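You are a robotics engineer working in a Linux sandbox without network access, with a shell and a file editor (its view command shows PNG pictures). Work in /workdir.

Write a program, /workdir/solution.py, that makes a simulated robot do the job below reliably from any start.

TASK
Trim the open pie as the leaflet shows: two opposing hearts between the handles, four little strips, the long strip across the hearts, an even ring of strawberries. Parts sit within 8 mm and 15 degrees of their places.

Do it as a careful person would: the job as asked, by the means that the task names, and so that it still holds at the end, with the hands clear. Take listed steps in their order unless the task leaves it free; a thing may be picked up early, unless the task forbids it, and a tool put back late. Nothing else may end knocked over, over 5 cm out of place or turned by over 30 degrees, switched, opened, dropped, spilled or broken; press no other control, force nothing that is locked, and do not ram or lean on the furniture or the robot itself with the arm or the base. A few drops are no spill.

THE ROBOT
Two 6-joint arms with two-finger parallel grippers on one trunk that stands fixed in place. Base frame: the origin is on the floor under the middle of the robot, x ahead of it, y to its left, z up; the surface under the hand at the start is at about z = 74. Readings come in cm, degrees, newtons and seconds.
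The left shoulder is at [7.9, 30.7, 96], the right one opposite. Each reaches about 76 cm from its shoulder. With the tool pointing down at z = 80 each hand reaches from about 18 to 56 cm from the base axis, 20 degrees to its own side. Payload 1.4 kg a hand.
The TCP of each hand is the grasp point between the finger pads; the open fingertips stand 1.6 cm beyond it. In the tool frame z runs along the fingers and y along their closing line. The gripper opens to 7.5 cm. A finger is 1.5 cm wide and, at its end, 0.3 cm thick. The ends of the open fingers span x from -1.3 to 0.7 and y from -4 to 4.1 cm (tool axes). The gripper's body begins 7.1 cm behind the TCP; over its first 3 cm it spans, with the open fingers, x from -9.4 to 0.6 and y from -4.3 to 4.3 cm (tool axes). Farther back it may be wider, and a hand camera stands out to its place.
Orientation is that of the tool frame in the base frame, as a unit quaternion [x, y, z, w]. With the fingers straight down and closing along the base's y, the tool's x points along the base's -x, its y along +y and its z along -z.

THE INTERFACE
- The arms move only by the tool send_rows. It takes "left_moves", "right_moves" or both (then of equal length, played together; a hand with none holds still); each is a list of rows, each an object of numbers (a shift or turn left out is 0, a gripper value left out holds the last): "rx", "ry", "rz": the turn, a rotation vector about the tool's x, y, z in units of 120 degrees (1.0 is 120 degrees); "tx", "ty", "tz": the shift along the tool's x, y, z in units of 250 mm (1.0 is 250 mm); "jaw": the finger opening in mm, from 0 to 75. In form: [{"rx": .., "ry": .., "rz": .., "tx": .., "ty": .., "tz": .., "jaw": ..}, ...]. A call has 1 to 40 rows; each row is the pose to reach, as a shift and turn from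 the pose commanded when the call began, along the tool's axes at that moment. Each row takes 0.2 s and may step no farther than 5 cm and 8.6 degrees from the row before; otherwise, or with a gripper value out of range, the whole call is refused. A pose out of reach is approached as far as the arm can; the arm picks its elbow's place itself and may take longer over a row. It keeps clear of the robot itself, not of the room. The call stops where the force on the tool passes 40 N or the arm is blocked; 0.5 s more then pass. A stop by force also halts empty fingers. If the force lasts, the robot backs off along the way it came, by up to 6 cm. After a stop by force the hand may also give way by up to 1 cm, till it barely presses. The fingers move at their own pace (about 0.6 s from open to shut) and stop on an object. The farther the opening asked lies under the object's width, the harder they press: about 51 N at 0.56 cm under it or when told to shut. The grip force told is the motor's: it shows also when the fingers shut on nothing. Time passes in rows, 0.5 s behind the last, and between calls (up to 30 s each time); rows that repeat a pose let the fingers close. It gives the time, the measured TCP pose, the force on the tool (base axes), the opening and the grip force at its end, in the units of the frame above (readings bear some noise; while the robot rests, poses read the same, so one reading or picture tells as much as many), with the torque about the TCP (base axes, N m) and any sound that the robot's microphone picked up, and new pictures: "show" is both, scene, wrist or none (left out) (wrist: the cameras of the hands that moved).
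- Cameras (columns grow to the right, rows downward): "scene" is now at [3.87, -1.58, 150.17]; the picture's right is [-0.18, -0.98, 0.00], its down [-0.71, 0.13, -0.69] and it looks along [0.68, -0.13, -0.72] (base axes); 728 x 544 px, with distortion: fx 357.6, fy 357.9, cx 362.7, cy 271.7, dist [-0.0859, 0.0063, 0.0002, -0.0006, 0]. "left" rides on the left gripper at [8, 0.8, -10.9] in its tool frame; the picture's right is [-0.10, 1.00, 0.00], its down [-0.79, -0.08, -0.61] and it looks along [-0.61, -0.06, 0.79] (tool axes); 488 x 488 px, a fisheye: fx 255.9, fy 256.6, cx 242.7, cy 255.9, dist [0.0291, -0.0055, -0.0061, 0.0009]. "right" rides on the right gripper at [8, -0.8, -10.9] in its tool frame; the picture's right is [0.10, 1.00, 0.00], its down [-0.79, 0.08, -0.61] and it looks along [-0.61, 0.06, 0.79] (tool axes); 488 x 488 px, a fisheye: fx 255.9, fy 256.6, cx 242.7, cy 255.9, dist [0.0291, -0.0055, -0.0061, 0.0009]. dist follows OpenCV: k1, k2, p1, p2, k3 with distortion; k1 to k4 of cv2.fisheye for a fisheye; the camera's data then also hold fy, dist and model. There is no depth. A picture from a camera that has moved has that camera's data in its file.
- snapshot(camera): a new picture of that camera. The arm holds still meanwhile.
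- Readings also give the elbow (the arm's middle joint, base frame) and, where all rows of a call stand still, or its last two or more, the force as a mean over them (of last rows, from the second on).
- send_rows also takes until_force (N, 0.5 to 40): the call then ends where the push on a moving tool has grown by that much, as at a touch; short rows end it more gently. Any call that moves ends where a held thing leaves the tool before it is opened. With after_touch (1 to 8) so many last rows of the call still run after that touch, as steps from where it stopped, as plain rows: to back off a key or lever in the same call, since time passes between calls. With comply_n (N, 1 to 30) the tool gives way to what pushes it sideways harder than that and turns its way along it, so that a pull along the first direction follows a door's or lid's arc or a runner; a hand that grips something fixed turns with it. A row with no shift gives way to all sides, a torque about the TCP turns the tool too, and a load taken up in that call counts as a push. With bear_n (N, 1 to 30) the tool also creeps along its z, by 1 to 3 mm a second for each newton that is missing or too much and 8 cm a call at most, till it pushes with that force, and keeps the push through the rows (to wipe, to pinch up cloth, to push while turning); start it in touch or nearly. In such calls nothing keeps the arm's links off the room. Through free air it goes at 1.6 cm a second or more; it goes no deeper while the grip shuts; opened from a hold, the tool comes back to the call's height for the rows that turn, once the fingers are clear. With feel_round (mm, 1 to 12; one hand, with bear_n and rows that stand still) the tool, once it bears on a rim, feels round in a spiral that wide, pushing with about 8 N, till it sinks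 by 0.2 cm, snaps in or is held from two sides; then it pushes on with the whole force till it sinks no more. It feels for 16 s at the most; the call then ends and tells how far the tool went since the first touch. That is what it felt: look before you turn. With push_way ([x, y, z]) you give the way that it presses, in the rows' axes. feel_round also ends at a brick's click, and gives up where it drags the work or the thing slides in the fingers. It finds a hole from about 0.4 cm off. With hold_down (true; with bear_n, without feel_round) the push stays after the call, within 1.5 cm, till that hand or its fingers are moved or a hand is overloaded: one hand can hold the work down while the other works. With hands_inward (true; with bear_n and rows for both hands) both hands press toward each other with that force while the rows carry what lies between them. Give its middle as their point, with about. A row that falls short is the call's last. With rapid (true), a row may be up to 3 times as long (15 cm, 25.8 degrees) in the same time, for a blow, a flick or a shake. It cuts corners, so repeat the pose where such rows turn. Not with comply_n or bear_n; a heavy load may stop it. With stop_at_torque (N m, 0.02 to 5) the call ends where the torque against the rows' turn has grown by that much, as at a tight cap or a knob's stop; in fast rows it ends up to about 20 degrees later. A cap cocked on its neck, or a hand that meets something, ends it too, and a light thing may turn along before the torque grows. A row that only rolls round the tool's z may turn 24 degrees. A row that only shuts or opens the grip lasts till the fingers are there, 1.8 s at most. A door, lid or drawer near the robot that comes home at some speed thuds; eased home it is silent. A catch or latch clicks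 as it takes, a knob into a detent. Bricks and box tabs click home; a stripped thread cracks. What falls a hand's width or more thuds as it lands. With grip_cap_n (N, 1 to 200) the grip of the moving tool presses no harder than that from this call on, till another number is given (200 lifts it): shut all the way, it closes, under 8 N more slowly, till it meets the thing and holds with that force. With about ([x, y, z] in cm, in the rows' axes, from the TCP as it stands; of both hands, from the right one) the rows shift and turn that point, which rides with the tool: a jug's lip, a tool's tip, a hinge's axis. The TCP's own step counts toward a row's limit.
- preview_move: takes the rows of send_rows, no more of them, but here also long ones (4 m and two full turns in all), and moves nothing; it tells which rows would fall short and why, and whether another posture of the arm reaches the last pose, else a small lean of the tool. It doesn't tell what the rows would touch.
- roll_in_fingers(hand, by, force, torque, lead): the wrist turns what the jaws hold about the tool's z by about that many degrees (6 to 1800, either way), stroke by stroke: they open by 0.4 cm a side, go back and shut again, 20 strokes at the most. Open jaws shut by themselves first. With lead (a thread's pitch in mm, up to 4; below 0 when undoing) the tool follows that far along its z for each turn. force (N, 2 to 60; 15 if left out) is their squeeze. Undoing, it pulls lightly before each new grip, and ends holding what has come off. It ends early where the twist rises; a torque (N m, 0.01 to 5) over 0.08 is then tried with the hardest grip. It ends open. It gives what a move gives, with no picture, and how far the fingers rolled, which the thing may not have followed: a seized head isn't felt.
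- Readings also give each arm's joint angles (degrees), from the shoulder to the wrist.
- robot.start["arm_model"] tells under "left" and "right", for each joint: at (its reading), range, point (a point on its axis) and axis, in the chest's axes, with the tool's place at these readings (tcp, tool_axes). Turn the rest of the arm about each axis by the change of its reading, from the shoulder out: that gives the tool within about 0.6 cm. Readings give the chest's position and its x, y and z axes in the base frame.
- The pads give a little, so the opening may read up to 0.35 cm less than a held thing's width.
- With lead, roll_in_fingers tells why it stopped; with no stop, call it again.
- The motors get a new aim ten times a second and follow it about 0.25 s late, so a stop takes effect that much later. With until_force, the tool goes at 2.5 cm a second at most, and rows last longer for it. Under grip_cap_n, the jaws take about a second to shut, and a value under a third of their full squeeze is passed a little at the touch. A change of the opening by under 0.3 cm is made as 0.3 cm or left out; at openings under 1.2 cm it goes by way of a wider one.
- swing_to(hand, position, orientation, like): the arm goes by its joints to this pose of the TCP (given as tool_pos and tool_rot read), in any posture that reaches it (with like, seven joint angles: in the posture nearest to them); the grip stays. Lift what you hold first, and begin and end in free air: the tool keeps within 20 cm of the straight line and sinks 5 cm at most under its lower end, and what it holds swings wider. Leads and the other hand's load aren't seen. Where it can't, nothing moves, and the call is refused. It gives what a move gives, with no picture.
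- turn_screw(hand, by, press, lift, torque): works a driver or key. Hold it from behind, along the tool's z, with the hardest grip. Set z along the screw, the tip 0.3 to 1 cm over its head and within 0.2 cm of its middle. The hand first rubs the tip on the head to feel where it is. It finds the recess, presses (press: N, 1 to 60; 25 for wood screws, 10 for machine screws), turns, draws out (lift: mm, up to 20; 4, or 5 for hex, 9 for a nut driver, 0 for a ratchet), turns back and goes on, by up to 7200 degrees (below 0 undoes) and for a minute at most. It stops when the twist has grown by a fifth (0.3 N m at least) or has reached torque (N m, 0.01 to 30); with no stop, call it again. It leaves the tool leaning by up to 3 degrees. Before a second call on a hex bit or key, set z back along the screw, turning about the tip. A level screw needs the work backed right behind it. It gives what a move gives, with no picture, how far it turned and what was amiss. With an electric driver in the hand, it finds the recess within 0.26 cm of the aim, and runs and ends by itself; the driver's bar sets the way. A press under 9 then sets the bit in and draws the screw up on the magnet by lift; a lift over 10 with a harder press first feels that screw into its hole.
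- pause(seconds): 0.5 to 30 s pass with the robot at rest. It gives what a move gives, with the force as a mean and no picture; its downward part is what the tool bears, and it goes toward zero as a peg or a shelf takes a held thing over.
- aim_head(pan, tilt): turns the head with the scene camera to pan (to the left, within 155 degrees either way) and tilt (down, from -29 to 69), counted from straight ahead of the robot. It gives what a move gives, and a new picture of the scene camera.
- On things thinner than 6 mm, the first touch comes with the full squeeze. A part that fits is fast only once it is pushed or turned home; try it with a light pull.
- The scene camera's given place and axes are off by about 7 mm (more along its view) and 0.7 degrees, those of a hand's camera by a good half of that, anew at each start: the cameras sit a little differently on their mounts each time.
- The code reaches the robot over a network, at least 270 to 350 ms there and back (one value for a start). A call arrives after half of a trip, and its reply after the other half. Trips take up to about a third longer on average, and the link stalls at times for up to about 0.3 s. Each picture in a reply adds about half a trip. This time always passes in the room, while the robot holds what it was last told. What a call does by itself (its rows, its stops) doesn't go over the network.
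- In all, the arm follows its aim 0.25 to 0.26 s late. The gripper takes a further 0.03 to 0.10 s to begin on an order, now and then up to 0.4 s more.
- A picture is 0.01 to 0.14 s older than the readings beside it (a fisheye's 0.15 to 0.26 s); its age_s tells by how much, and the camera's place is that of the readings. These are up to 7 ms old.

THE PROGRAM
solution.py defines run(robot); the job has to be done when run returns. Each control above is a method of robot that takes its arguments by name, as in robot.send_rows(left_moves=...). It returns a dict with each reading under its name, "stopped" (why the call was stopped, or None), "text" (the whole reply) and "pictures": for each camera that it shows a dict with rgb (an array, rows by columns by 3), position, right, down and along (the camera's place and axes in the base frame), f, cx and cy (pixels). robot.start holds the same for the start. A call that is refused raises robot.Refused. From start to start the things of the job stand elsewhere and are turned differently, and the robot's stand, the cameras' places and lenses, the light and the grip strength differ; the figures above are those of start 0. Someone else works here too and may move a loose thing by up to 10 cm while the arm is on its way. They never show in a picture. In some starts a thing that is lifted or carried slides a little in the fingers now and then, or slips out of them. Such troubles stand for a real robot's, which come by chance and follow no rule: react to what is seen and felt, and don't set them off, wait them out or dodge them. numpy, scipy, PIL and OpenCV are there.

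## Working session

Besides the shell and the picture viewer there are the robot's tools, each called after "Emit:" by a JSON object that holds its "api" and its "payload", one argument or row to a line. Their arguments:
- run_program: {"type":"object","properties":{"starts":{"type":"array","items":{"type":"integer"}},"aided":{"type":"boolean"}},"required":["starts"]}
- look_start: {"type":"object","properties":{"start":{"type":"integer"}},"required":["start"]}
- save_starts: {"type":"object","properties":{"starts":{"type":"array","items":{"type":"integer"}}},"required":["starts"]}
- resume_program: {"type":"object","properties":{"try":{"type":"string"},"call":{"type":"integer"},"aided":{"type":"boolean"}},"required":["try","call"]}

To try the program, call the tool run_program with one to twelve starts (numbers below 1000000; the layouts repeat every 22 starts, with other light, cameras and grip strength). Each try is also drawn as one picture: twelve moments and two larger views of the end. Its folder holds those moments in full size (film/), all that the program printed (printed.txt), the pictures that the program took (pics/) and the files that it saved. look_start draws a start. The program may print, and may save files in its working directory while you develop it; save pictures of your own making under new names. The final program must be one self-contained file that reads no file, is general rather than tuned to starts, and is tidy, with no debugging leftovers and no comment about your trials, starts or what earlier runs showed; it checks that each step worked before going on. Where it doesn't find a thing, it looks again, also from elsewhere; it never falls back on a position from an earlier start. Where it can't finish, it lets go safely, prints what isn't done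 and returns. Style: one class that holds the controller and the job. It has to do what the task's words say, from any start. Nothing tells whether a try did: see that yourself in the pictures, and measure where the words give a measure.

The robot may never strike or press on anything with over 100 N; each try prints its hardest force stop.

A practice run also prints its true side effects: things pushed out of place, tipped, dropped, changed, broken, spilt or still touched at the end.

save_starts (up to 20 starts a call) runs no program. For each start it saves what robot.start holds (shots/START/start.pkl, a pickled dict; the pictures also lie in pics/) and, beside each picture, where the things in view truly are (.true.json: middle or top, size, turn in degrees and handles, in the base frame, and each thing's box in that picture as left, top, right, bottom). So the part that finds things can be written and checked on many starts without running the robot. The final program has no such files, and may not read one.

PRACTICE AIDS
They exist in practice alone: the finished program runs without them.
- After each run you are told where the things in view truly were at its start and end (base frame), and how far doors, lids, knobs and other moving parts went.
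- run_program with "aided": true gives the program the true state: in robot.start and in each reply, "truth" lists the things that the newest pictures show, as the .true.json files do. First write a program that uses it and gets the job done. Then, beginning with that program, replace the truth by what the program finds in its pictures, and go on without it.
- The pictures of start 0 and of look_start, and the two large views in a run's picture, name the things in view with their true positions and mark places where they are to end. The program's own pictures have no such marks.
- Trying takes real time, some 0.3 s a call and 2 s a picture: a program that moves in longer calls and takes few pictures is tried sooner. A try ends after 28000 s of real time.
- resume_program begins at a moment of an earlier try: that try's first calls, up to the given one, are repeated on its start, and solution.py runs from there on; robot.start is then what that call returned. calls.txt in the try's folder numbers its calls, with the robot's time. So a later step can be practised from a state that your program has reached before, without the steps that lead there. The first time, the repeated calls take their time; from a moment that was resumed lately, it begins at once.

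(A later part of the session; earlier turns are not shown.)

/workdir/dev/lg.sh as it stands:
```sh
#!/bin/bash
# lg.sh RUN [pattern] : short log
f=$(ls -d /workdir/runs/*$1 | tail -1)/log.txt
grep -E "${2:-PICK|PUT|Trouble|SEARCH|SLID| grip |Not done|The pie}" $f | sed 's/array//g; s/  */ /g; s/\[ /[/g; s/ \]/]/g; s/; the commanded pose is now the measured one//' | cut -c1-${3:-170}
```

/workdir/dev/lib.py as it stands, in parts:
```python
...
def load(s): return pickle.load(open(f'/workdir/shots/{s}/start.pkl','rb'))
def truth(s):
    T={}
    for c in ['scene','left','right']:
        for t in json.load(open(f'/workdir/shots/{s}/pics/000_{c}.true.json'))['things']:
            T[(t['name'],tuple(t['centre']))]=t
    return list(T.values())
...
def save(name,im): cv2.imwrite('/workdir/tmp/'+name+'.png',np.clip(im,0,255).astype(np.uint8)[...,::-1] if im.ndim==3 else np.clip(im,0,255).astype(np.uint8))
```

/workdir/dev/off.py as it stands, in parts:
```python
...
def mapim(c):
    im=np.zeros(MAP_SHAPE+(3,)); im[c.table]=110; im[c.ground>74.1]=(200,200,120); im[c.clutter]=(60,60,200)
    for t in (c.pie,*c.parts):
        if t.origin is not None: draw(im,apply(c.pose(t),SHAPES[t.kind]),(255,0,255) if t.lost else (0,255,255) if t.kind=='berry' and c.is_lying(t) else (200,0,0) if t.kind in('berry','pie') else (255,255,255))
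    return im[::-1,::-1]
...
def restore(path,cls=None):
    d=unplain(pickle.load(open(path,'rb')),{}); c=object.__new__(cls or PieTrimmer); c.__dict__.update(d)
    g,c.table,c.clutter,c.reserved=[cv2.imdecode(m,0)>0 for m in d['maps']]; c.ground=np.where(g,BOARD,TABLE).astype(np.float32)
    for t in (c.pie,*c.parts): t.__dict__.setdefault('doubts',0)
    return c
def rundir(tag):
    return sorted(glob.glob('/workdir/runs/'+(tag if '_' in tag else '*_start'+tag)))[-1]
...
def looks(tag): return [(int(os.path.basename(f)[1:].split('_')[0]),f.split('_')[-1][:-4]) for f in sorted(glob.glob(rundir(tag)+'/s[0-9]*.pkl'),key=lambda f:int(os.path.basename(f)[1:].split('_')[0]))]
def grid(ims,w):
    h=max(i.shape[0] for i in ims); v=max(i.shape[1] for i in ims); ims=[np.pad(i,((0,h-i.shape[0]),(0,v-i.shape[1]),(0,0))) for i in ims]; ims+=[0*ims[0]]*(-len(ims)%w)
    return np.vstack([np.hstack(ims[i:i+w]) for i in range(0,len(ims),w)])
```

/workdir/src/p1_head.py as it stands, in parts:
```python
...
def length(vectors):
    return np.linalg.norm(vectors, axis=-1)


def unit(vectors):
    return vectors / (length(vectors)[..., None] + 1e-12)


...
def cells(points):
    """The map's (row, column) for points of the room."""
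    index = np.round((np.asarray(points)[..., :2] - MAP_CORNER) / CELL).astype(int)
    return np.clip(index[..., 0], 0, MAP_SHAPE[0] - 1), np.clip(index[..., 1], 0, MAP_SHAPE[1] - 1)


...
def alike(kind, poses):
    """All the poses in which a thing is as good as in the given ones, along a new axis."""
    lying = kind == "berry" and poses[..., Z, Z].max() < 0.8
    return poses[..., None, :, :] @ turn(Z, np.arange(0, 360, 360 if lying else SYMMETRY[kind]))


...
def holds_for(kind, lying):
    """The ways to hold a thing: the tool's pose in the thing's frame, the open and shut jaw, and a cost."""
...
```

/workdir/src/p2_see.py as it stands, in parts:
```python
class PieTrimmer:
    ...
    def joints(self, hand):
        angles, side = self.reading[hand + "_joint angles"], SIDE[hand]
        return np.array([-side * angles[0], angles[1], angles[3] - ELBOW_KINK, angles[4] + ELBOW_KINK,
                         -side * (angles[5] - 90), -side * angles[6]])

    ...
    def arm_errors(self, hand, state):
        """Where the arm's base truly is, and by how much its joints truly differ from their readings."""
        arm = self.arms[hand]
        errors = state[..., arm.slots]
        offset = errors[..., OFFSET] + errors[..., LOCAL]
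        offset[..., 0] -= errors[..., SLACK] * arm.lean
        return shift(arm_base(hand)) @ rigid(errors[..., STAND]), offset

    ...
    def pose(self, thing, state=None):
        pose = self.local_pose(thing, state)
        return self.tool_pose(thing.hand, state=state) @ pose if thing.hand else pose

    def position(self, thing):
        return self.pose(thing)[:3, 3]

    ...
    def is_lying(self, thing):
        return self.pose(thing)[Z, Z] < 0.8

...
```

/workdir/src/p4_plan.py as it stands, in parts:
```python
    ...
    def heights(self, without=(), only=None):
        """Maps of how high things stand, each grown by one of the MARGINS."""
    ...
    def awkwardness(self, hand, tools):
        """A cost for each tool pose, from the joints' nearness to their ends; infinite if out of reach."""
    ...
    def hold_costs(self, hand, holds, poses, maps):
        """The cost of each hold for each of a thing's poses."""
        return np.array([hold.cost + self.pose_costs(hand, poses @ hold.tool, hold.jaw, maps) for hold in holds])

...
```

```bash
cd /workdir/dev; grep -E "^ *(8[0-9]|9[0-9]|10[0-9]|11[0-9]|12[0-2]) " ../runs/023_start11/log.txt | grep -v "look" | cut -c1-170; python - <<'E'
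import pickle
C=pickle.load(open('/workdir/runs/023_start11/calls.pkl','rb'))
for c in C[91:104]+C[108:120]: r=c['r']; h='left' if c['n']<105 else 'right'; print(c['n'],c['control'][:5],r['t'],r[h+'_gripper_width'],r[h+'_grip_force'],end=' | ')
E
python -c "
from off import *
print([n for n,c in looks('023_start11') if 88<n<122])"
```

```text
 82 228.5      settled [0.08 0.09 0.13]
 84 231.6      grip True 554>394/32 394>394/32
 88 243.5      settled [-0.09 -0.02  0.02]
 90 247.6 PUT heart0 seen [47.62 -1.74 78.71] yaw -91  off [ 0.48 -0.43  0.01] miss 1 0.06 1 true [47.1, -2.5, 78.7] yaw -91.0 tilt 0
 90 247.6 PICK heart1 left cost 4.0 at [55.44 36.75 75.21]  to [34.5 12.  74.4] tilt 10/10 w 4.23 jaw 4.9 q [  8.  61.  46.  65.  -5. -34.]
 94 261.3      settled [ 0.02 -0.02 -0.01]
 97 266.8      grip True 554>367/119 367>367/118
103 284.3      settled [0.   0.07 0.06]
105 288.4 PUT heart1 seen [34.53 11.99 74.4 ] yaw 150  off [ 0.03 -0.01 -0.  ]  true [33.9, 11.1, 74.4] yaw 150.0 tilt 0
105 288.4 PICK heart1 right cost 0.6 at [34.53 11.99 74.4 ]  to [47.42 -7.5  78.7 ] tilt 10/10 w 4.23 jaw 4.9 q [ 57.  63.  44.  67.  -9. -46.]
111 311.7      settled [-0.04  0.    0.06]
114 317.4      grip True 554>347/87 335>339/30
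118 329.2      settled [ 0.    0.12 -0.04]
120 333.3 PUT heart1 seen [47.32 -7.28 78.7 ] yaw 89  off [-0.1   0.22  0.  ] miss 0 0.29 0 true [46.9, -8.2, 78.7] yaw 89.0 tilt 0
120 333.3 PICK little_strip5 left cost 1.6 at [47.93 24.5  75.18]  to [52.53 -2.04 78.7 ] tilt 30/30 w 1.4 jaw 2.1 q [-10.  33. 104.  15.  -8. -15.]
92 send_ 257.2 5.54 0.1 | 93 send_ 259.5 5.54 0.0 | 94 send_ 261.3 5.54 0.1 | 95 send_ 263.9 3.67 11.9 | 96 pause 265.2 3.67 5.3 | 97 send_ 266.8 3.67 11.8 | 98 send_ 269.4 3.67 2.4 | 99 send_ 273.5 3.71 3.1 | 100 send_ 277.5 3.67 3.0 | 101 send_ 280.4 3.71 2.9 | 102 send_ 282.5 3.67 3.0 | 103 send_ 284.3 3.71 2.9 | 104 send_ 285.8 4.88 0.0 | 109 send_ 306.8 5.54 0.1 | 110 send_ 309.4 5.54 0.0 | 111 send_ 311.7 5.54 0.2 | 112 send_ 314.5 3.47 8.7 | 113 pause 315.8 3.35 5.8 | 114 send_ 317.4 3.39 3.0 | 115 send_ 320.0 3.39 3.2 | 116 send_ 324.3 3.39 3.8 | 117 send_ 326.9 3.39 3.2 | 118 send_ 329.2 3.39 3.3 | 119 send_ 330.7 4.88 0.0 | 120 send_ 333.3 4.88 0.1 | [90, 91, 92, 98, 100, 101, 105, 109, 110, 115, 116, 117, 120]
```

```bash
cd /workdir; grep -h AIR runs/018_start*/log.txt | grep "AIR 200" | cut -c11-260; grep -h "GRIP pos" runs/019_start*/log.txt | grep -E "long|heart" | sed 's/~[0-9.]*\/[0-9.]*//g' | cut -c11-200; echo; grep -h -E "PICK| grip " runs/023_start*/log.txt | awk '/PICK/{n=$4; for(i=1;i<=NF;i++) if($i=="w") w=$(i+1)} / grip /{if(n~/berry/ && $4=="True"){split($NF,a,"[>/]"); c[w" "a[2]]++; f[w" "a[2]]+=a[3]}} END{for(k in c) printf "%s n=%d F=%.0f\n",k,c[k],f[k]/c[k]}' | sort | paste -sd';'
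```

```text
AIR 200 2.50>2.52/0.1 1.50>1.50/0.0 1.15>1.09/0.1 0.95>0.88/0.1 0.85>0.88/0.0 0.75>0.88/0.2 2.00>1.97/0.0 0.90>0.95/0.0 2.00>1.97/0.0 0.90>0.92/0.1 5.00>4.96/0.0 3.80>3.77/0.1 3.70>3.77/0.1 3.50>3.47/0.1
AIR 200 2.50>2.48/0.0 1.50>1.50/0.2 1.15>1.08/0.1 0.95>1.01/0.1 0.85>1.01/0.0 0.75>0.80/0.0 2.00>1.99/0.0 0.90>0.84/0.0 2.00>2.03/0.0 0.90>0.88/0.0 5.00>5.04/0.1 3.80>3.85/0.1 3.70>3.85/0.0 3.50>3.53/0.1
AIR 200 2.50>2.50/0.0 1.50>1.49/0.0 1.15>1.10/0.1 0.95>0.96/0.0 0.85>0.96/0.0 0.75>0.77/0.1 2.00>1.97/0.1 0.90>0.96/0.0 2.00>1.97/0.0 0.90>0.94/0.1 5.00>5.04/0.1 3.80>3.84/0.1 3.70>3.84/0.0 3.50>3.53/0.0
AIR 200 2.50>2.50/0.0 1.50>1.50/0.1 1.15>1.10/0.0 0.95>0.99/0.0 0.85>0.99/0.1 0.75>0.78/0.0 2.00>1.98/0.1 0.90>0.98/0.1 2.00>1.98/0.0 0.90>0.98/0.0 5.00>4.98/0.0 3.80>3.78/0.1 3.70>3.78/0.2 3.50>3.47/0.0
AIR 200 2.50>2.50/0.0 1.50>1.49/0.1 1.15>1.10/0.0 0.95>1.01/0.0 0.85>1.01/0.1 0.75>0.79/0.1 2.00>1.99/0.0 0.90>0.98/0.1 2.00>1.99/0.1 0.90>0.98/0.1 5.00>4.99/0.1 3.80>3.79/0.0 3.70>3.79/0.0 3.50>3.48/0.1
AIR 200 2.50>2.50/0.2 1.50>1.51/0.0 1.15>1.09/0.0 0.95>0.99/0.0 0.85>0.99/0.0 0.75>0.78/0.1 2.00>2.00/0.0 0.90>0.99/0.0 2.00>1.98/0.0 0.90>0.96/0.0 5.00>4.97/0.1 3.80>3.77/0.0 3.70>3.77/0.0 3.50>3.46/0.1
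GRIP pos0.25 heart1 54,19 l 3.98/0.0! 3.88/2.5! 3.98/1.5 3.84/2.5! 3.98/1.2 3.88/2.3! 3.84/1.6! 3.98/1.2 3.88/2.3! 3.88/1.6! 3.91/2.0!
GRIP pos0.16 long_strip6 48,12 l 0.95/4.8! 0.95/4.6! 0.95/3.9 0.99/3.7 1.26/0.1 0.92/2.7 1.02/0.1 1.02/1.1 0.88/2.4 0.99/0.8 0.68/15.0
GRIP pos0.13 long_strip6 59,11 l 0.94/3.2 0.94/4.1 0.94/3.1 0.94/2.6 0.98/2.7! 1.01/2.2 1.01/0.0 1.01/0.1 1.01/0.1 1.01/0.0 1.01/0.0
GRIP pos0.13 long_strip6 45,28 l 1.01/2.2 1.01/0.1 1.01/0.8 1.03/0.8 0.91/1.2 0.98/0.6 1.01/1.3 1.01/0.6 1.03/0.1 0.91/2.2 0.98/0.1
GRIP pos0.13 long_strip6 50,21 l 0.99/2.6 1.25/0.1 1.25/0.1 0.91/2.1 1.01/0.0 1.02/0.4 0.70/14.6 0.94/0.1 0.90/0.0 0.99/0.0 0.99/0.1
GRIP pos0.13 long_strip6 56,4 l 0.96/3.1 0.96/2.4! 0.98/2.5! 0.98/1.7 0.98/0.1 0.98/0.1 0.98/0.0 0.96/0.0 0.91/0.8 1.01/0.0 1.01/0.1
GRIP pos0.13 long_strip6 55,18 l 1.01/2.2 0.75/13.0 0.91/1.8 1.01/0.1 1.01/0.1 1.01/0.0 1.01/0.2 1.01/0.1 0.99/0.3 0.99/0.0 0.99/0.2
GRIP pos0.25 heart0 60,30 l 3.96/2.4! 3.94/2.1! 3.89/3.1! 3.96/2.1! 3.98/1.4! 4.03/1.7 3.87/2.8! 4.03/1.9 3.87/2.6! 4.03/1.6 3.87/2.1!
GRIP pos0.13 long_strip6 52,11 l 1.25/0.2 0.92/1.7 1.23/0.1 0.73/13.3 0.99/0.0 0.97/1.1 0.95/1.2 0.73/13.6 0.99/0.0 0.97/1.1 0.92/1.4
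GRIP pos0.13 long_strip6 58,11 l 0.96/0.1 0.96/0.0 0.90/0.0 0.99/0.1 0.96/0.0 0.93/0.1 1.02/0.1 1.02/0.1 1.02/0.0 1.02/0.1 1.02/0.0

2.5 245 n=1 F=24;2.5 255 n=1 F=43;2.5 261 n=1 F=37;2.5 267 n=1 F=23;2.7 252 n=1 F=60;2.7 258 n=1 F=58;2.7 264 n=1 F=24;2.79 237 n=1 F=46;2.79 241 n=1 F=80;2.79 242 n=1 F=24;2.79 253 n=2 F=50;2.79 254 n=2 F=51;2.79 255 n=5 F=52;2.79 256 n=3 F=50;2.79 257 n=8 F=54;2.79 258 n=3 F=44;2.79 259 n=22 F=50;2.79 260 n=7 F=44;2.79 261 n=3 F=37;2.79 262 n=14 F=32;2.79 264 n=13 F=33;2.79 265 n=6 F=29;2.79 266 n=10 F=30;2.79 267 n=1 F=26;2.79 269 n=4 F=22;2.79 299 n=1 F=23
```

```bash
cd /workdir; grep -E "PICK berry|PUT|Trouble| grip |settled" runs/023_start7/log.txt | awk '/tilt [56][0-9]/&&/PICK/{p=1} p' | head -36 | sed 's/  */ /g' | cut -c1-170
```

```text
571 1480.3 PICK berry11 right cost 4.7 at [ 76.45 -29.88 75.54] to [33.91 -8.16 80. ] tilt 50/50 w 2.79 jaw 3.5 q [ 1. 79. 26. 25. 2. -2.]
574 1490.8 settled [ 0.02 -0.02 0.04]
576 1494.1 grip True 409>262/21 262>262/20
Trouble: the pie is not where it was
587 1528.6 settled [0.76 0.97 2.47]
589 1532.8 PUT berry11 seen [31.15 4.79 75.21] yaw -162 lying off [-3.35 -0.21 -0.49] true [28.9, 4.6, 75.2] yaw 154.0 tilt 106
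589 1532.8 PICK berry12 right cost 11.8 at [ 79.63 -38.64 75.52] to [33.91 -8.17 80. ] tilt 56/58 w 2.5 jaw 3.2 q [ -5. 87. 11. 25. -3. -28.]
598 1550.7 settled [-3.03 18.45 8.43]
600 1555.6 grip False 383>0/245
Trouble: the fingers did not get a berry properly
601 1557.3 PICK berry12 right cost 12.8 at [ 79.64 -38.64 75.52] to [33.91 -8.17 80. ] tilt 56/58 w 2.5 jaw 3.2 q [ -5. 87. 11. 25. -3. -28.]
609 1569.1 settled [-3.03 18.69 8.38]
611 1574.0 grip False 381>0/289
Trouble: the fingers did not get a berry properly
612 1575.7 PICK berry12 right cost 13.9 at [ 79.65 -38.82 75.52] to [33.9 -8.17 80. ] tilt 56/58 w 2.5 jaw 3.2 q [ -5. 88. 10. 25. -1. -26.]
Trouble: there is no room to take a berry this way
613 1578.8 PICK berry11 right cost 4.1 at [31.14 4.8 75.21] lying to [31. 5. 75.95] tilt 50/36 w 2.79 jaw 3.5 q [ 68. 34. 113. -6. 37. 35.]
Trouble: stopped in row 20 (right hand): the arm was blocked (hand on something outside); the commanded pose is now the measured one
625 1608.0 PICK berry11 right cost 5.1 at [31.14 4.79 75.21] lying to [31. 5. 75.95] tilt 50/36 w 2.79 jaw 3.5 q [ 68. 34. 114. -6. 37. 35.]
634 1637.0 settled [3.19 0.28 1.7 ]
636 1642.1 grip False 409>0/282
Trouble: the fingers did not get a berry properly
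638 1646.5 PICK berry11 right cost 6.1 at [31.18 4.83 75.21] lying to [31. 5. 75.95] tilt 50/36 w 2.79 jaw 3.5 q [ 68. 34. 114. -8. 36. 33.]
646 1674.8 settled [2.83 0.66 2.07]
648 1679.9 grip False 411>0/259
Trouble: the fingers did not get a berry properly
650 1684.2 PICK berry11 right cost 7.1 at [31.18 4.82 75.21] lying to [31. 5. 75.95] tilt 50/36 w 2.79 jaw 3.5 q [ 68. 34. 114. -8. 36. 33.]
658 1712.8 settled [2.95 0.81 3.64]
660 1717.7 grip False 405>0/388
Trouble: the fingers did not get a berry properly
661 1719.1 PICK berry11 right cost 8.1 at [31.16 4.82 75.19] lying to [31. 5. 75.95] tilt 50/36 w 2.79 jaw 3.5 q [ 68. 34. 113. -6. 37. 35.]
669 1745.6 settled [2.93 1.02 2.96]
671 1750.7 grip False 405>0/199
Trouble: the fingers did not get a berry properly
673 1755.1 PICK berry11 right cost 9.1 at [31.14 4.85 75.19] lying to [31. 5. 75.95] tilt 50/36 w 2.79 jaw 3.5 q [ 68. 34. 113. -6. 37. 35.]
681 1783.5 settled [2.98 0.45 3.69]
```

```bash
cd /workdir/dev; cat > cl.py <<'E'
from off import *
tag,a,b=sys.argv[1],int(sys.argv[2]),int(sys.argv[3]); h=sys.argv[4] if len(sys.argv)>4 else 'right'
C=pickle.load(open(rundir(tag)+'/calls.pkl','rb')); c=object.__new__(PieTrimmer)
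std={l.split(':')[0] for l in C[3]['r']['text'].splitlines()}|{'left_mean force','right_mean force','stops so far'}
for i in range(a-1,min(b,len(C)-1)):
    c.reading=r=C[i]['r']; q=c.joints(h)
    extra=[l for l in r['text'].splitlines() if l.split(':')[0] not in std and 'joints allow' not in l and 'picture' not in l]
    print(C[i]['n'],C[i]['control'][:4],r['t'],'q',q.round(1),'cmd-q',(C[i+1]['cmd'][h]-q).round(1),'F',np.round(r[h+'_ft_force']),r[h+'_gripper_width'],r[h+'_grip_force'],' '.join(extra)[:230])
E
python cl.py 023_start7 579 599 | sed 's/  */ /g'; python cl.py 023_start7 626 634 | sed 's/  */ /g'
```

```text
579 send 1504.8 q [ 57.7 14. 114.1 31.8 48. 63. ] cmd-q [ 1.7 4.7 4.9 -6.5 1.6 2.3] F [-1. 0. 2.] 2.62 1.4 right hand out of reach, approached as far as the arm can: row 3 (row 3: the arm would meet the robot's body; short by 0.3 cm and 0.0 degrees)
580 send 1508.5 q [ 62.9 24.7 103.2 12.4 34.4 33.4] cmd-q [ 2. 4.2 4.4 -7.9 1.5 0.3] F [-1. -2. 0.] 2.62 2.1 
581 send 1512.0 q [ 63.8 30.3 107. 2.1 35.4 33.6] cmd-q [ 1.9 5.6 3.7 -7.2 2.5 0.8] F [-0. -2. 1.] 2.62 1.9 
582 send 1515.4 q [58.2 33.4 92.3 25.6 22.9 35.2] cmd-q [ 1.3 3.6 4.4 -6.4 1.4 1.1] F [-1. -2. 0.] 2.62 1.8 
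583 send 1518.8 q [ 63.6 30.5 107.3 2.3 34.5 32.6] cmd-q [ 1.9 5.4 4.2 -8.2 2.2 0.4] F [-0. 0. 1.] 2.62 1.8 
584 send 1521.8 q [59.1 34.1 94.7 21.7 23.4 35.4] cmd-q [ 1.2 4. 4.1 -6.7 1.3 1.1] F [-2. -3. 0.] 2.62 1.4 
585 send 1524.1 q [59.8 34.1 95.5 21.6 23.6 35.4] cmd-q [ 1.8 4.1 4.6 -6.6 2.2 1.2] F [1. 1. 1.] 2.62 1.7 
586 send 1526.5 q [59.9 34.2 95.5 21.9 23.7 35.4] cmd-q [ 1.7 4.2 4.7 -6.8 2.2 1.2] F [ 1. -0. 1.] 2.62 1.2 
587 send 1528.6 q [60. 34.2 95.9 20.9 23.9 35.5] cmd-q [ 1.8 4.3 4.4 -6.7 2.1 1.1] F [-0. -2. 2.] 2.62 1.9 
588 send 1530.1 q [60. 34.2 95.9 20.9 23.9 35.4] cmd-q [ 1.8 4.3 4.4 -6.7 2.1 1.2] F [ 0. -3. 2.] 3.52 0.1 
589 send 1532.8 q [58.3 27. 85.9 37.5 23.6 34.3] cmd-q [ 1.5 0.3 6.5 -7. 1.5 0.9] F [ 0. -0. -2.] 3.52 0.1 
590 send 1539.4 q [24.4 62. 31.4 43.8 8.8 1.7] cmd-q [ -0.1 -3.3 14.2 -11.1 0.5 -1.1] F [-7. -2. 0.] 3.83 0.0 
591 send 1542.1 q [ 10.6 79.5 3.8 47.8 3.4 -11.7] cmd-q [-15.7 4.4 7.5 -18.2 -6.3 -16.5] F [-2. 0. 1.] 3.83 0.1 right hand out of reach, approached as far as the arm can: row 9 (row 9: the arm is stretched; short by 2.7 cm and 1.0 degrees)
592 send 1543.4 q [ 10.7 80.2 1.8 48.8 3.4 -11.7] cmd-q [-17.5 5.8 10.7 -25.4 -6.6 -18.6] F [-2. 1. 1.] 3.83 0.2 right hand out of reach, approached as far as the arm can: row 1 (row 1: the arm is stretched; short by 0.8 cm and 0.0 degrees)
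593 send 1544.8 q [ 10.8 80.3 1.4 49. 3.5 -11.6] cmd-q [-18.7 5.6 11.2 -32.2 -6.8 -20. ] F [-0. -1. 1.] 3.83 0.1 right hand out of reach, approached as far as the arm can: row 1 (row 1: the arm is stretched; short by 1.0 cm and 0.0 degrees)
594 send 1546.0 q [ 10.8 80.4 0.9 49.2 3.5 -11.6] cmd-q [-19.9 5.5 11.8 -39.4 -6.8 -21.5] F [-1. -1. 0.] 3.83 0.3 right hand out of reach, approached as far as the arm can: row 1 (row 1: the arm is stretched; short by 1.3 cm and 1.0 degrees)
595 send 1547.4 q [ 10.9 80.4 0.9 49.1 3.6 -11.6] cmd-q [-22. 8.9 10.6 -49.3 -6.8 -23.6] F [ 0. -0. -0.] 3.83 0.2 right hand out of reach, approached as far as the arm can: row 1 (row 1: the arm is stretched; short by 1.3 cm and 1.0 degrees)
596 send 1548.5 q [ 10.9 80.4 0.9 49.2 3.5 -11.6] cmd-q [-24. 8.9 10.6 -59.4 -6.7 -25.8] F [-0. 0. 0.] 3.83 0.1 right hand out of reach, approached as far as the arm can: row 1 (row 1: the arm is stretched; short by 1.5 cm and 1.0 degrees)
597 send 1549.6 q [ 10.9 80.4 0.8 49.2 3.6 -11.6] cmd-q [-26.1 8.9 10.7 -69.5 -6.8 -28. ] F [ 0. -1. 1.] 3.83 0.1 right hand out of reach, approached as far as the arm can: row 1 (row 1: the arm is stretched; short by 1.4 cm and 1.0 degrees)
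598 send 1550.7 q [ 11. 80.4 0.9 49.1 3.9 -11.6] cmd-q [-28.3 8.9 10.6 -79.5 -7.1 -30.2] F [ 0. 1. -0.] 3.83 0.0 right hand out of reach, approached as far as the arm can: row 1 (row 1: the arm is stretched; short by 1.5 cm and 1.0 degrees)
599 send 1554.2 q [ 11. 79.8 2.8 48. 3.7 -11.6] cmd-q [-28.3 9.5 8.7 -78.4 -6.9 -30.2] F [-1. -0. -1.] 0.0 24.5 
626 swin 1617.0 q [ 17.1 77.7 13. 59. 21.5 -19.2] cmd-q [ 0. 0.4 -1.3 0.9 0. 0. ] F [3. 2. 1.] 4.09 0.1 
627 send 1621.8 q [ 64.9 28.9 104.4 8.9 36.7 31.2] cmd-q [ 4.6 -4.6 9.3 -5.6 1.8 4.8] F [ 1. 4. -1.] 4.09 0.0 right hand out of reach, approached as far as the arm can: row 20 (row 20: the arm would meet the robot's body; short by 1.3 cm and 1.0 degrees)
628 send 1624.0 q [ 64.1 29.9 108.1 5.2 36.2 30.3] cmd-q [ 5.6 1.3 7.9 -8.2 2. 5.4] F [0. 0. 2.] 4.09 0.1 right hand out of reach, approached as far as the arm can: row 5 (row 5: the arm would meet the robot's body; short by 0.4 cm and 0.0 degrees)
629 send 1626.7 q [ 63.9 28.8 108.7 4.8 36. 30.3] cmd-q [ 6.2 -0.6 7.6 -8.1 2.2 6. ] F [ 2. 2. -1.] 4.09 0.1 right hand out of reach, approached as far as the arm can: row 7 (row 7: the arm would meet the robot's body; short by 0.3 cm and 0.0 degrees)
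630 send 1628.8 q [ 63.9 29.5 108.7 4.5 35.6 30.2] cmd-q [ 6.4 1.6 6.2 -7.2 3. 6.5] F [-1. -2. 2.] 4.09 0.0 right hand out of reach, approached as far as the arm can: row 4 (row 4: the arm would meet the robot's body; short by 0.4 cm and 0.0 degrees)
631 send 1631.4 q [ 63.5 33.1 109.6 -0.2 35.3 30.2] cmd-q [ 7. 2.9 5.8 -7.5 3.6 6.7] F [1. 0. 2.] 4.09 0.1 right hand out of reach, approached as far as the arm can: row 7 (row 7: the arm would meet the robot's body; short by 0.6 cm and 1.0 degrees)
632 send 1633.2 q [ 63.6 33.1 109.4 -0.8 34.9 30.5] cmd-q [ 7. 3. 6.1 -7.4 4.1 6.5] F [ 2. 1. -0.] 4.09 0.0 right hand out of reach, approached as far as the arm can: row 5 (row 5: the arm would meet the robot's body; short by 0.4 cm and 1.0 degrees)
633 send 1635.1 q [ 63.8 33.1 108.9 -1.5 34.3 30.6] cmd-q [ 6.9 3.2 6.7 -6.5 4.8 6.5] F [ 2. 2. -2.] 4.09 0.0 right hand out of reach, approached as far as the arm can: row 5 (row 5: the arm would meet the robot's body; short by 0.4 cm and 1.0 degrees)
634 send 1637.0 q [ 63.8 33.1 108.6 -1. 33.4 30.7] cmd-q [ 6.9 3.3 7.1 -7. 5.8 6.4] F [ 2. 1. -0.] 4.09 0.0 right hand out of reach, approached as far as the arm can: row 5 (row 5: the arm would meet the robot's body; short by 0.5 cm and 0.0 degrees)
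```

```bash
cd /workdir/dev; python - <<'E'
import lib,numpy as np
for s in range(22):
    T=lib.truth(s); B=[t for t in T if 'hulled' in t['name']]
    o=[]
    for t in B:
        c=np.array(t['centre']); r=np.hypot(c[0]-6,c[1]+30)
        if r>69.5 or (t['tilt']>50 and r>60): o.append('(%.0f,%.0f) r%.1f d%.1f%s'%(c[0],c[1],r,np.linalg.norm(c-[7.9,-30.7,96]),' L%d'%t['yaw'] if t['tilt']>50 else ''))
    print(s,len(B),'lying',sum(t['tilt']>50 for t in B),*o)
print({t['name'] for t in T})
E
cat > far.py <<'E'
from off import *
for s in (0,4,9,11):
    c=restore(rundir('023_start%d'%s)+'/end.pkl')
    for t in c.parts:
        if t.place is None and t.kind=='berry':
            p=c.position(t); base=c.arm_errors('right',c.state)[0][:3,3]
            H=holds_for('berry',c.is_lying(t)); st=alike('berry',c.pose(t)); maps=c.heights([t])
            aw=np.array([c.awkwardness('right',st@h.tool).min() for h in H]); k=c.hold_costs('right',H,st,maps).min(1)
            d=unit((p-base)[:2])
            print(s,p,'lost'*t.lost,'r %.1f'%length((p-base)[:2]),'reachable',np.isfinite(aw).sum(),'free',np.isfinite(k).sum(),'heights on the way',[round(float(maps[0][cells(p[:2]-x*d)]),1) for x in (0,4,8,12,14,16,18,20)])
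E
python far.py
```

```text
0 9 lying 0 (72,-61) r72.7 d73.5
1 9 lying 2 (69,-36) r63.4 d64.9 L-89
2 9 lying 0
3 9 lying 0
4 9 lying 1 (77,-40) r71.4 d72.3
5 9 lying 0 (65,-77) r75.2 d76.0 (73,-51) r70.2 d71.1
6 9 lying 0 (77,-32) r70.8 d71.9 (78,-27) r71.6 d72.6
7 9 lying 0 (78,-38) r72.1 d73.0
8 9 lying 0
9 9 lying 1 (71,-55) r69.9 d70.9 (79,-40) r74.0 d74.8
10 9 lying 0 (76,-52) r72.7 d73.6 (78,-35) r72.5 d73.4
11 9 lying 1 (77,-26) r71.1 d72.2 (70,-52) r67.4 d68.6 L163 (79,-32) r72.6 d73.6
12 9 lying 2 (66,-56) r65.5 d66.8 L-165
13 9 lying 0
14 9 lying 1
15 9 lying 0
16 9 lying 3 (75,-52) r72.2 d73.2 L109 (75,-44) r70.8 d71.9 L135 (72,-33) r65.9 d67.2 L169
17 9 lying 0
18 9 lying 1
19 9 lying 1
20 9 lying 2 (60,-62) r62.8 d64.3 L-170
21 9 lying 0
{'hulled strawberry', 'little pastry strip', 'thick pastry heart', 'long pastry strip'}
0 [ 72.55 -61.01  75.73]  r 73.8 reachable 18 free 0 heights on the way [74.0, 74.0, 74.8, 74.8, 74.8, 74.8, 74.8, 74.8]
4 [ 76.79 -39.99  75.74]  r 72.5 reachable 31 free 0 heights on the way [74.0, 74.0, 74.0, 74.8, 74.8, 74.8, 74.8, 74.8]
9 [ 80.14 -39.9   75.74]  r 73.4 reachable 25 free 0 heights on the way [74.0, 74.0, 74.0, 74.0, 74.8, 74.8, 74.8, 74.8]
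11 [ 79.19 -31.35  75.72]  r 72.7 reachable 27 free 0 heights on the way [74.0, 74.0, 74.8, 74.8, 74.8, 74.8, 74.8, 74.8]
11 [ 70.34 -51.4   75.2 ]  r 67.6 reachable 0 free 0 heights on the way [74.0, 74.0, 74.0, 74.8, 74.8, 74.8, 74.8, 74.0]
```

```bash
cd /workdir/dev; dev=1; ./lg.sh 023_start6 "PICK|PUT|Trouble|SEARCH|SLID" 150 | head -12; ./lg.sh 023_start1 "PICK|PUT|Trouble|SEARCH|SLID" 150 | tail -22; ./lg.sh 023_start4 "PICK|PUT|Trouble|SEARCH|SLID" 150 | grep -B2 -A3 "no room"; cat > d6.py <<'E'
from off import *
ims=[]
for s in sys.argv[1:]:
    c=restore(rundir(s)+'/end.pkl'); ims.append(mapim(c)[60:400,100:680])
lib.save('a',grid(ims,3))
E
python d6.py 023_start5 023_start6 023_start10 023_start1 023_start9 023_start4
```

```text
 18 77.2 PICK berry7 right cost 0.1 at [41.21 -20.06 75.66] to [34.5 -26.5 75.7] tilt 2/2 w 2.79 jaw 3.5 q [17. 46. 80. 57. 0. -3.]
Trouble: a berry is not where it was
 19 84.5 SLIDE 19.0 [62.62 -5.58 74.02] 89.97480297894408
Trouble: stopped in row 8 (left hand): the arm was blocked (hand on something outside)
 52 168.6 PICK berry7 right cost 8.1 at [46.39 -21.64 75.7] to [55.5 -33.5 75.7] tilt 50/50 w 2.5 jaw 3.2 q [3. 30. 122. -13. -30. -35.]
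Trouble: there is no room to take a berry this way
 58 187.3 SEARCH pie
 60 194.9 PICK berry7 right cost 8.8 at [46.36 -21.72 75.63] to [48.5 -33.5 75.7] tilt 46/46 w 2.5 jaw 3.2 q [4. 30. 119. -6. -27. -36.]
Trouble: there is no room to take a berry this way
 62 202.2 SEARCH pie
 64 210.1 PICK berry7 right cost 9.8 at [46.37 -21.73 75.62] to [48.5 -33.5 75.7] tilt 46/46 w 2.5 jaw 3.2 q [5. 30. 119. -6. -27. -36.]
Trouble: there is no room to take a berry this way
285 788.5 PICK berry14 right cost 4.2 at [68.5 -55.59 75.78] to [37.24 -8.69 80.] tilt 46/46 w 2.79 jaw 3.5 q [-22. 81. 19. 34. -6. -5.]
301 830.1 PUT berry14 seen [37.12 -8.84 79.96] yaw 88 off [-0.13 -0.15 -0.04] miss 8 0.22 0 true [36.9, -8.5, 80.0] yaw 123.0 tilt 0
301 830.1 PICK berry8 right cost 8.1 at [73.7 -34.75 75.75] to [36.78 -23.24 80.] tilt 54/54 w 2.5 jaw 3.2 q [-7. 75. 34. 20. -18. -13.]
Trouble: the pie is not where it was
Trouble: there is no free spot for a berry
Trouble: there is no free spot for a berry
Trouble: there is no free spot for a berry
314 864.5 SEARCH pie
316 873.7 PICK berry16 right cost 3.4 at [34.45 -54.48 75.19] lying to [34.5 -54.5 75.95] tilt 49/36 w 2.79 jaw 3.5 q [-37. 30. 133. -31. 8. 7.]
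Trouble: stopped in row 3 (right hand): the held thing left the tool
Trouble: there is no free spot for a berry
Trouble: there is no free spot for a berry
Trouble: there is no free spot for a berry
329 909.4 PICK berry15 right cost 8.1 at [69.09 -36.34 75.22] lying to [34.5 -47.5 75.21] tilt 38/38 w 2.79 jaw 3.5 q [-5. 72. 33. 38. 0. 1.]
347 954.5 PUT berry15 seen [34.64 -47.52 75.21] yaw -92 lying off [0.14 -0.02 0.] true [35.0, -47.3, 75.2] yaw -175.0 tilt 106
347 954.5 PICK berry15 right cost 2.8 at [34.64 -47.52 75.21] lying to [52. -47.5 76.75] tilt 34/52 w 2.79 jaw 3.5 q [-46. 60. 66. 79. -23. 41.]
364 997.4 PUT berry15 seen [52.95 -48.15 76.5] yaw -15 off [0.95 -0.65 -0.25] true [52.9, -47.5, 76.5] yaw -96.0 tilt 0
364 997.4 PICK berry15 right cost 1.5 at [52.95 -48.15 76.5] to [36.78 -23.22 80.] tilt 26/26 w 2.79 jaw 3.5 q [-21. 50. 70. 35. -3. -5.]
381 1036.3 PUT berry15 seen [36.78 -23.13 79.97] yaw 28 off [-0. 0.09 -0.03] miss 11 0.11 0 true [36.8, -22.8, 80.0] yaw -53.0 tilt 0
381 1036.3 SEARCH berry
381 1036.3 SEARCH berry
381 1036.3 SEARCH berry
281 778.0 PUT berry10 UNSEEN [42.63 -24. 80.] yaw 59 off [-0.1 -0.1 0.] miss 12 0.14 0 true [42.3, -24.9, 80.0] yaw 44.0 tilt 0
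281 778.0 PICK berry15 right cost 5.6 at [71.59 -37.64 75.7] to [48.03 -22.25 80.] tilt 45/46 w 2.7 jaw 3.4 q [-7. 77. 25. 34. 4. 6.]
Trouble: there is no room to put down a berry
298 822.1 PUT berry15 seen [58.96 -37.15 76.48] yaw 0 off [-0.04 -0.15 -0.02] true [58.9, -37.8, 76.5] yaw -140.0 tilt 0
298 822.1 PICK berry15 right cost 2.6 at [58.96 -37.15 76.48] to [37.68 -7.5 80.] tilt 26/26 w 2.79 jaw 3.5 q [-9. 58. 55. 43. 1. 6.]
309 850.7 PUT berry15 seen [37.64 -7.32 79.98] yaw -31 off [-0.05 0.19 -0.02] miss 8 0.20 0 true [37.5, -8.3, 80.0] yaw -156.0 tilt 0
```

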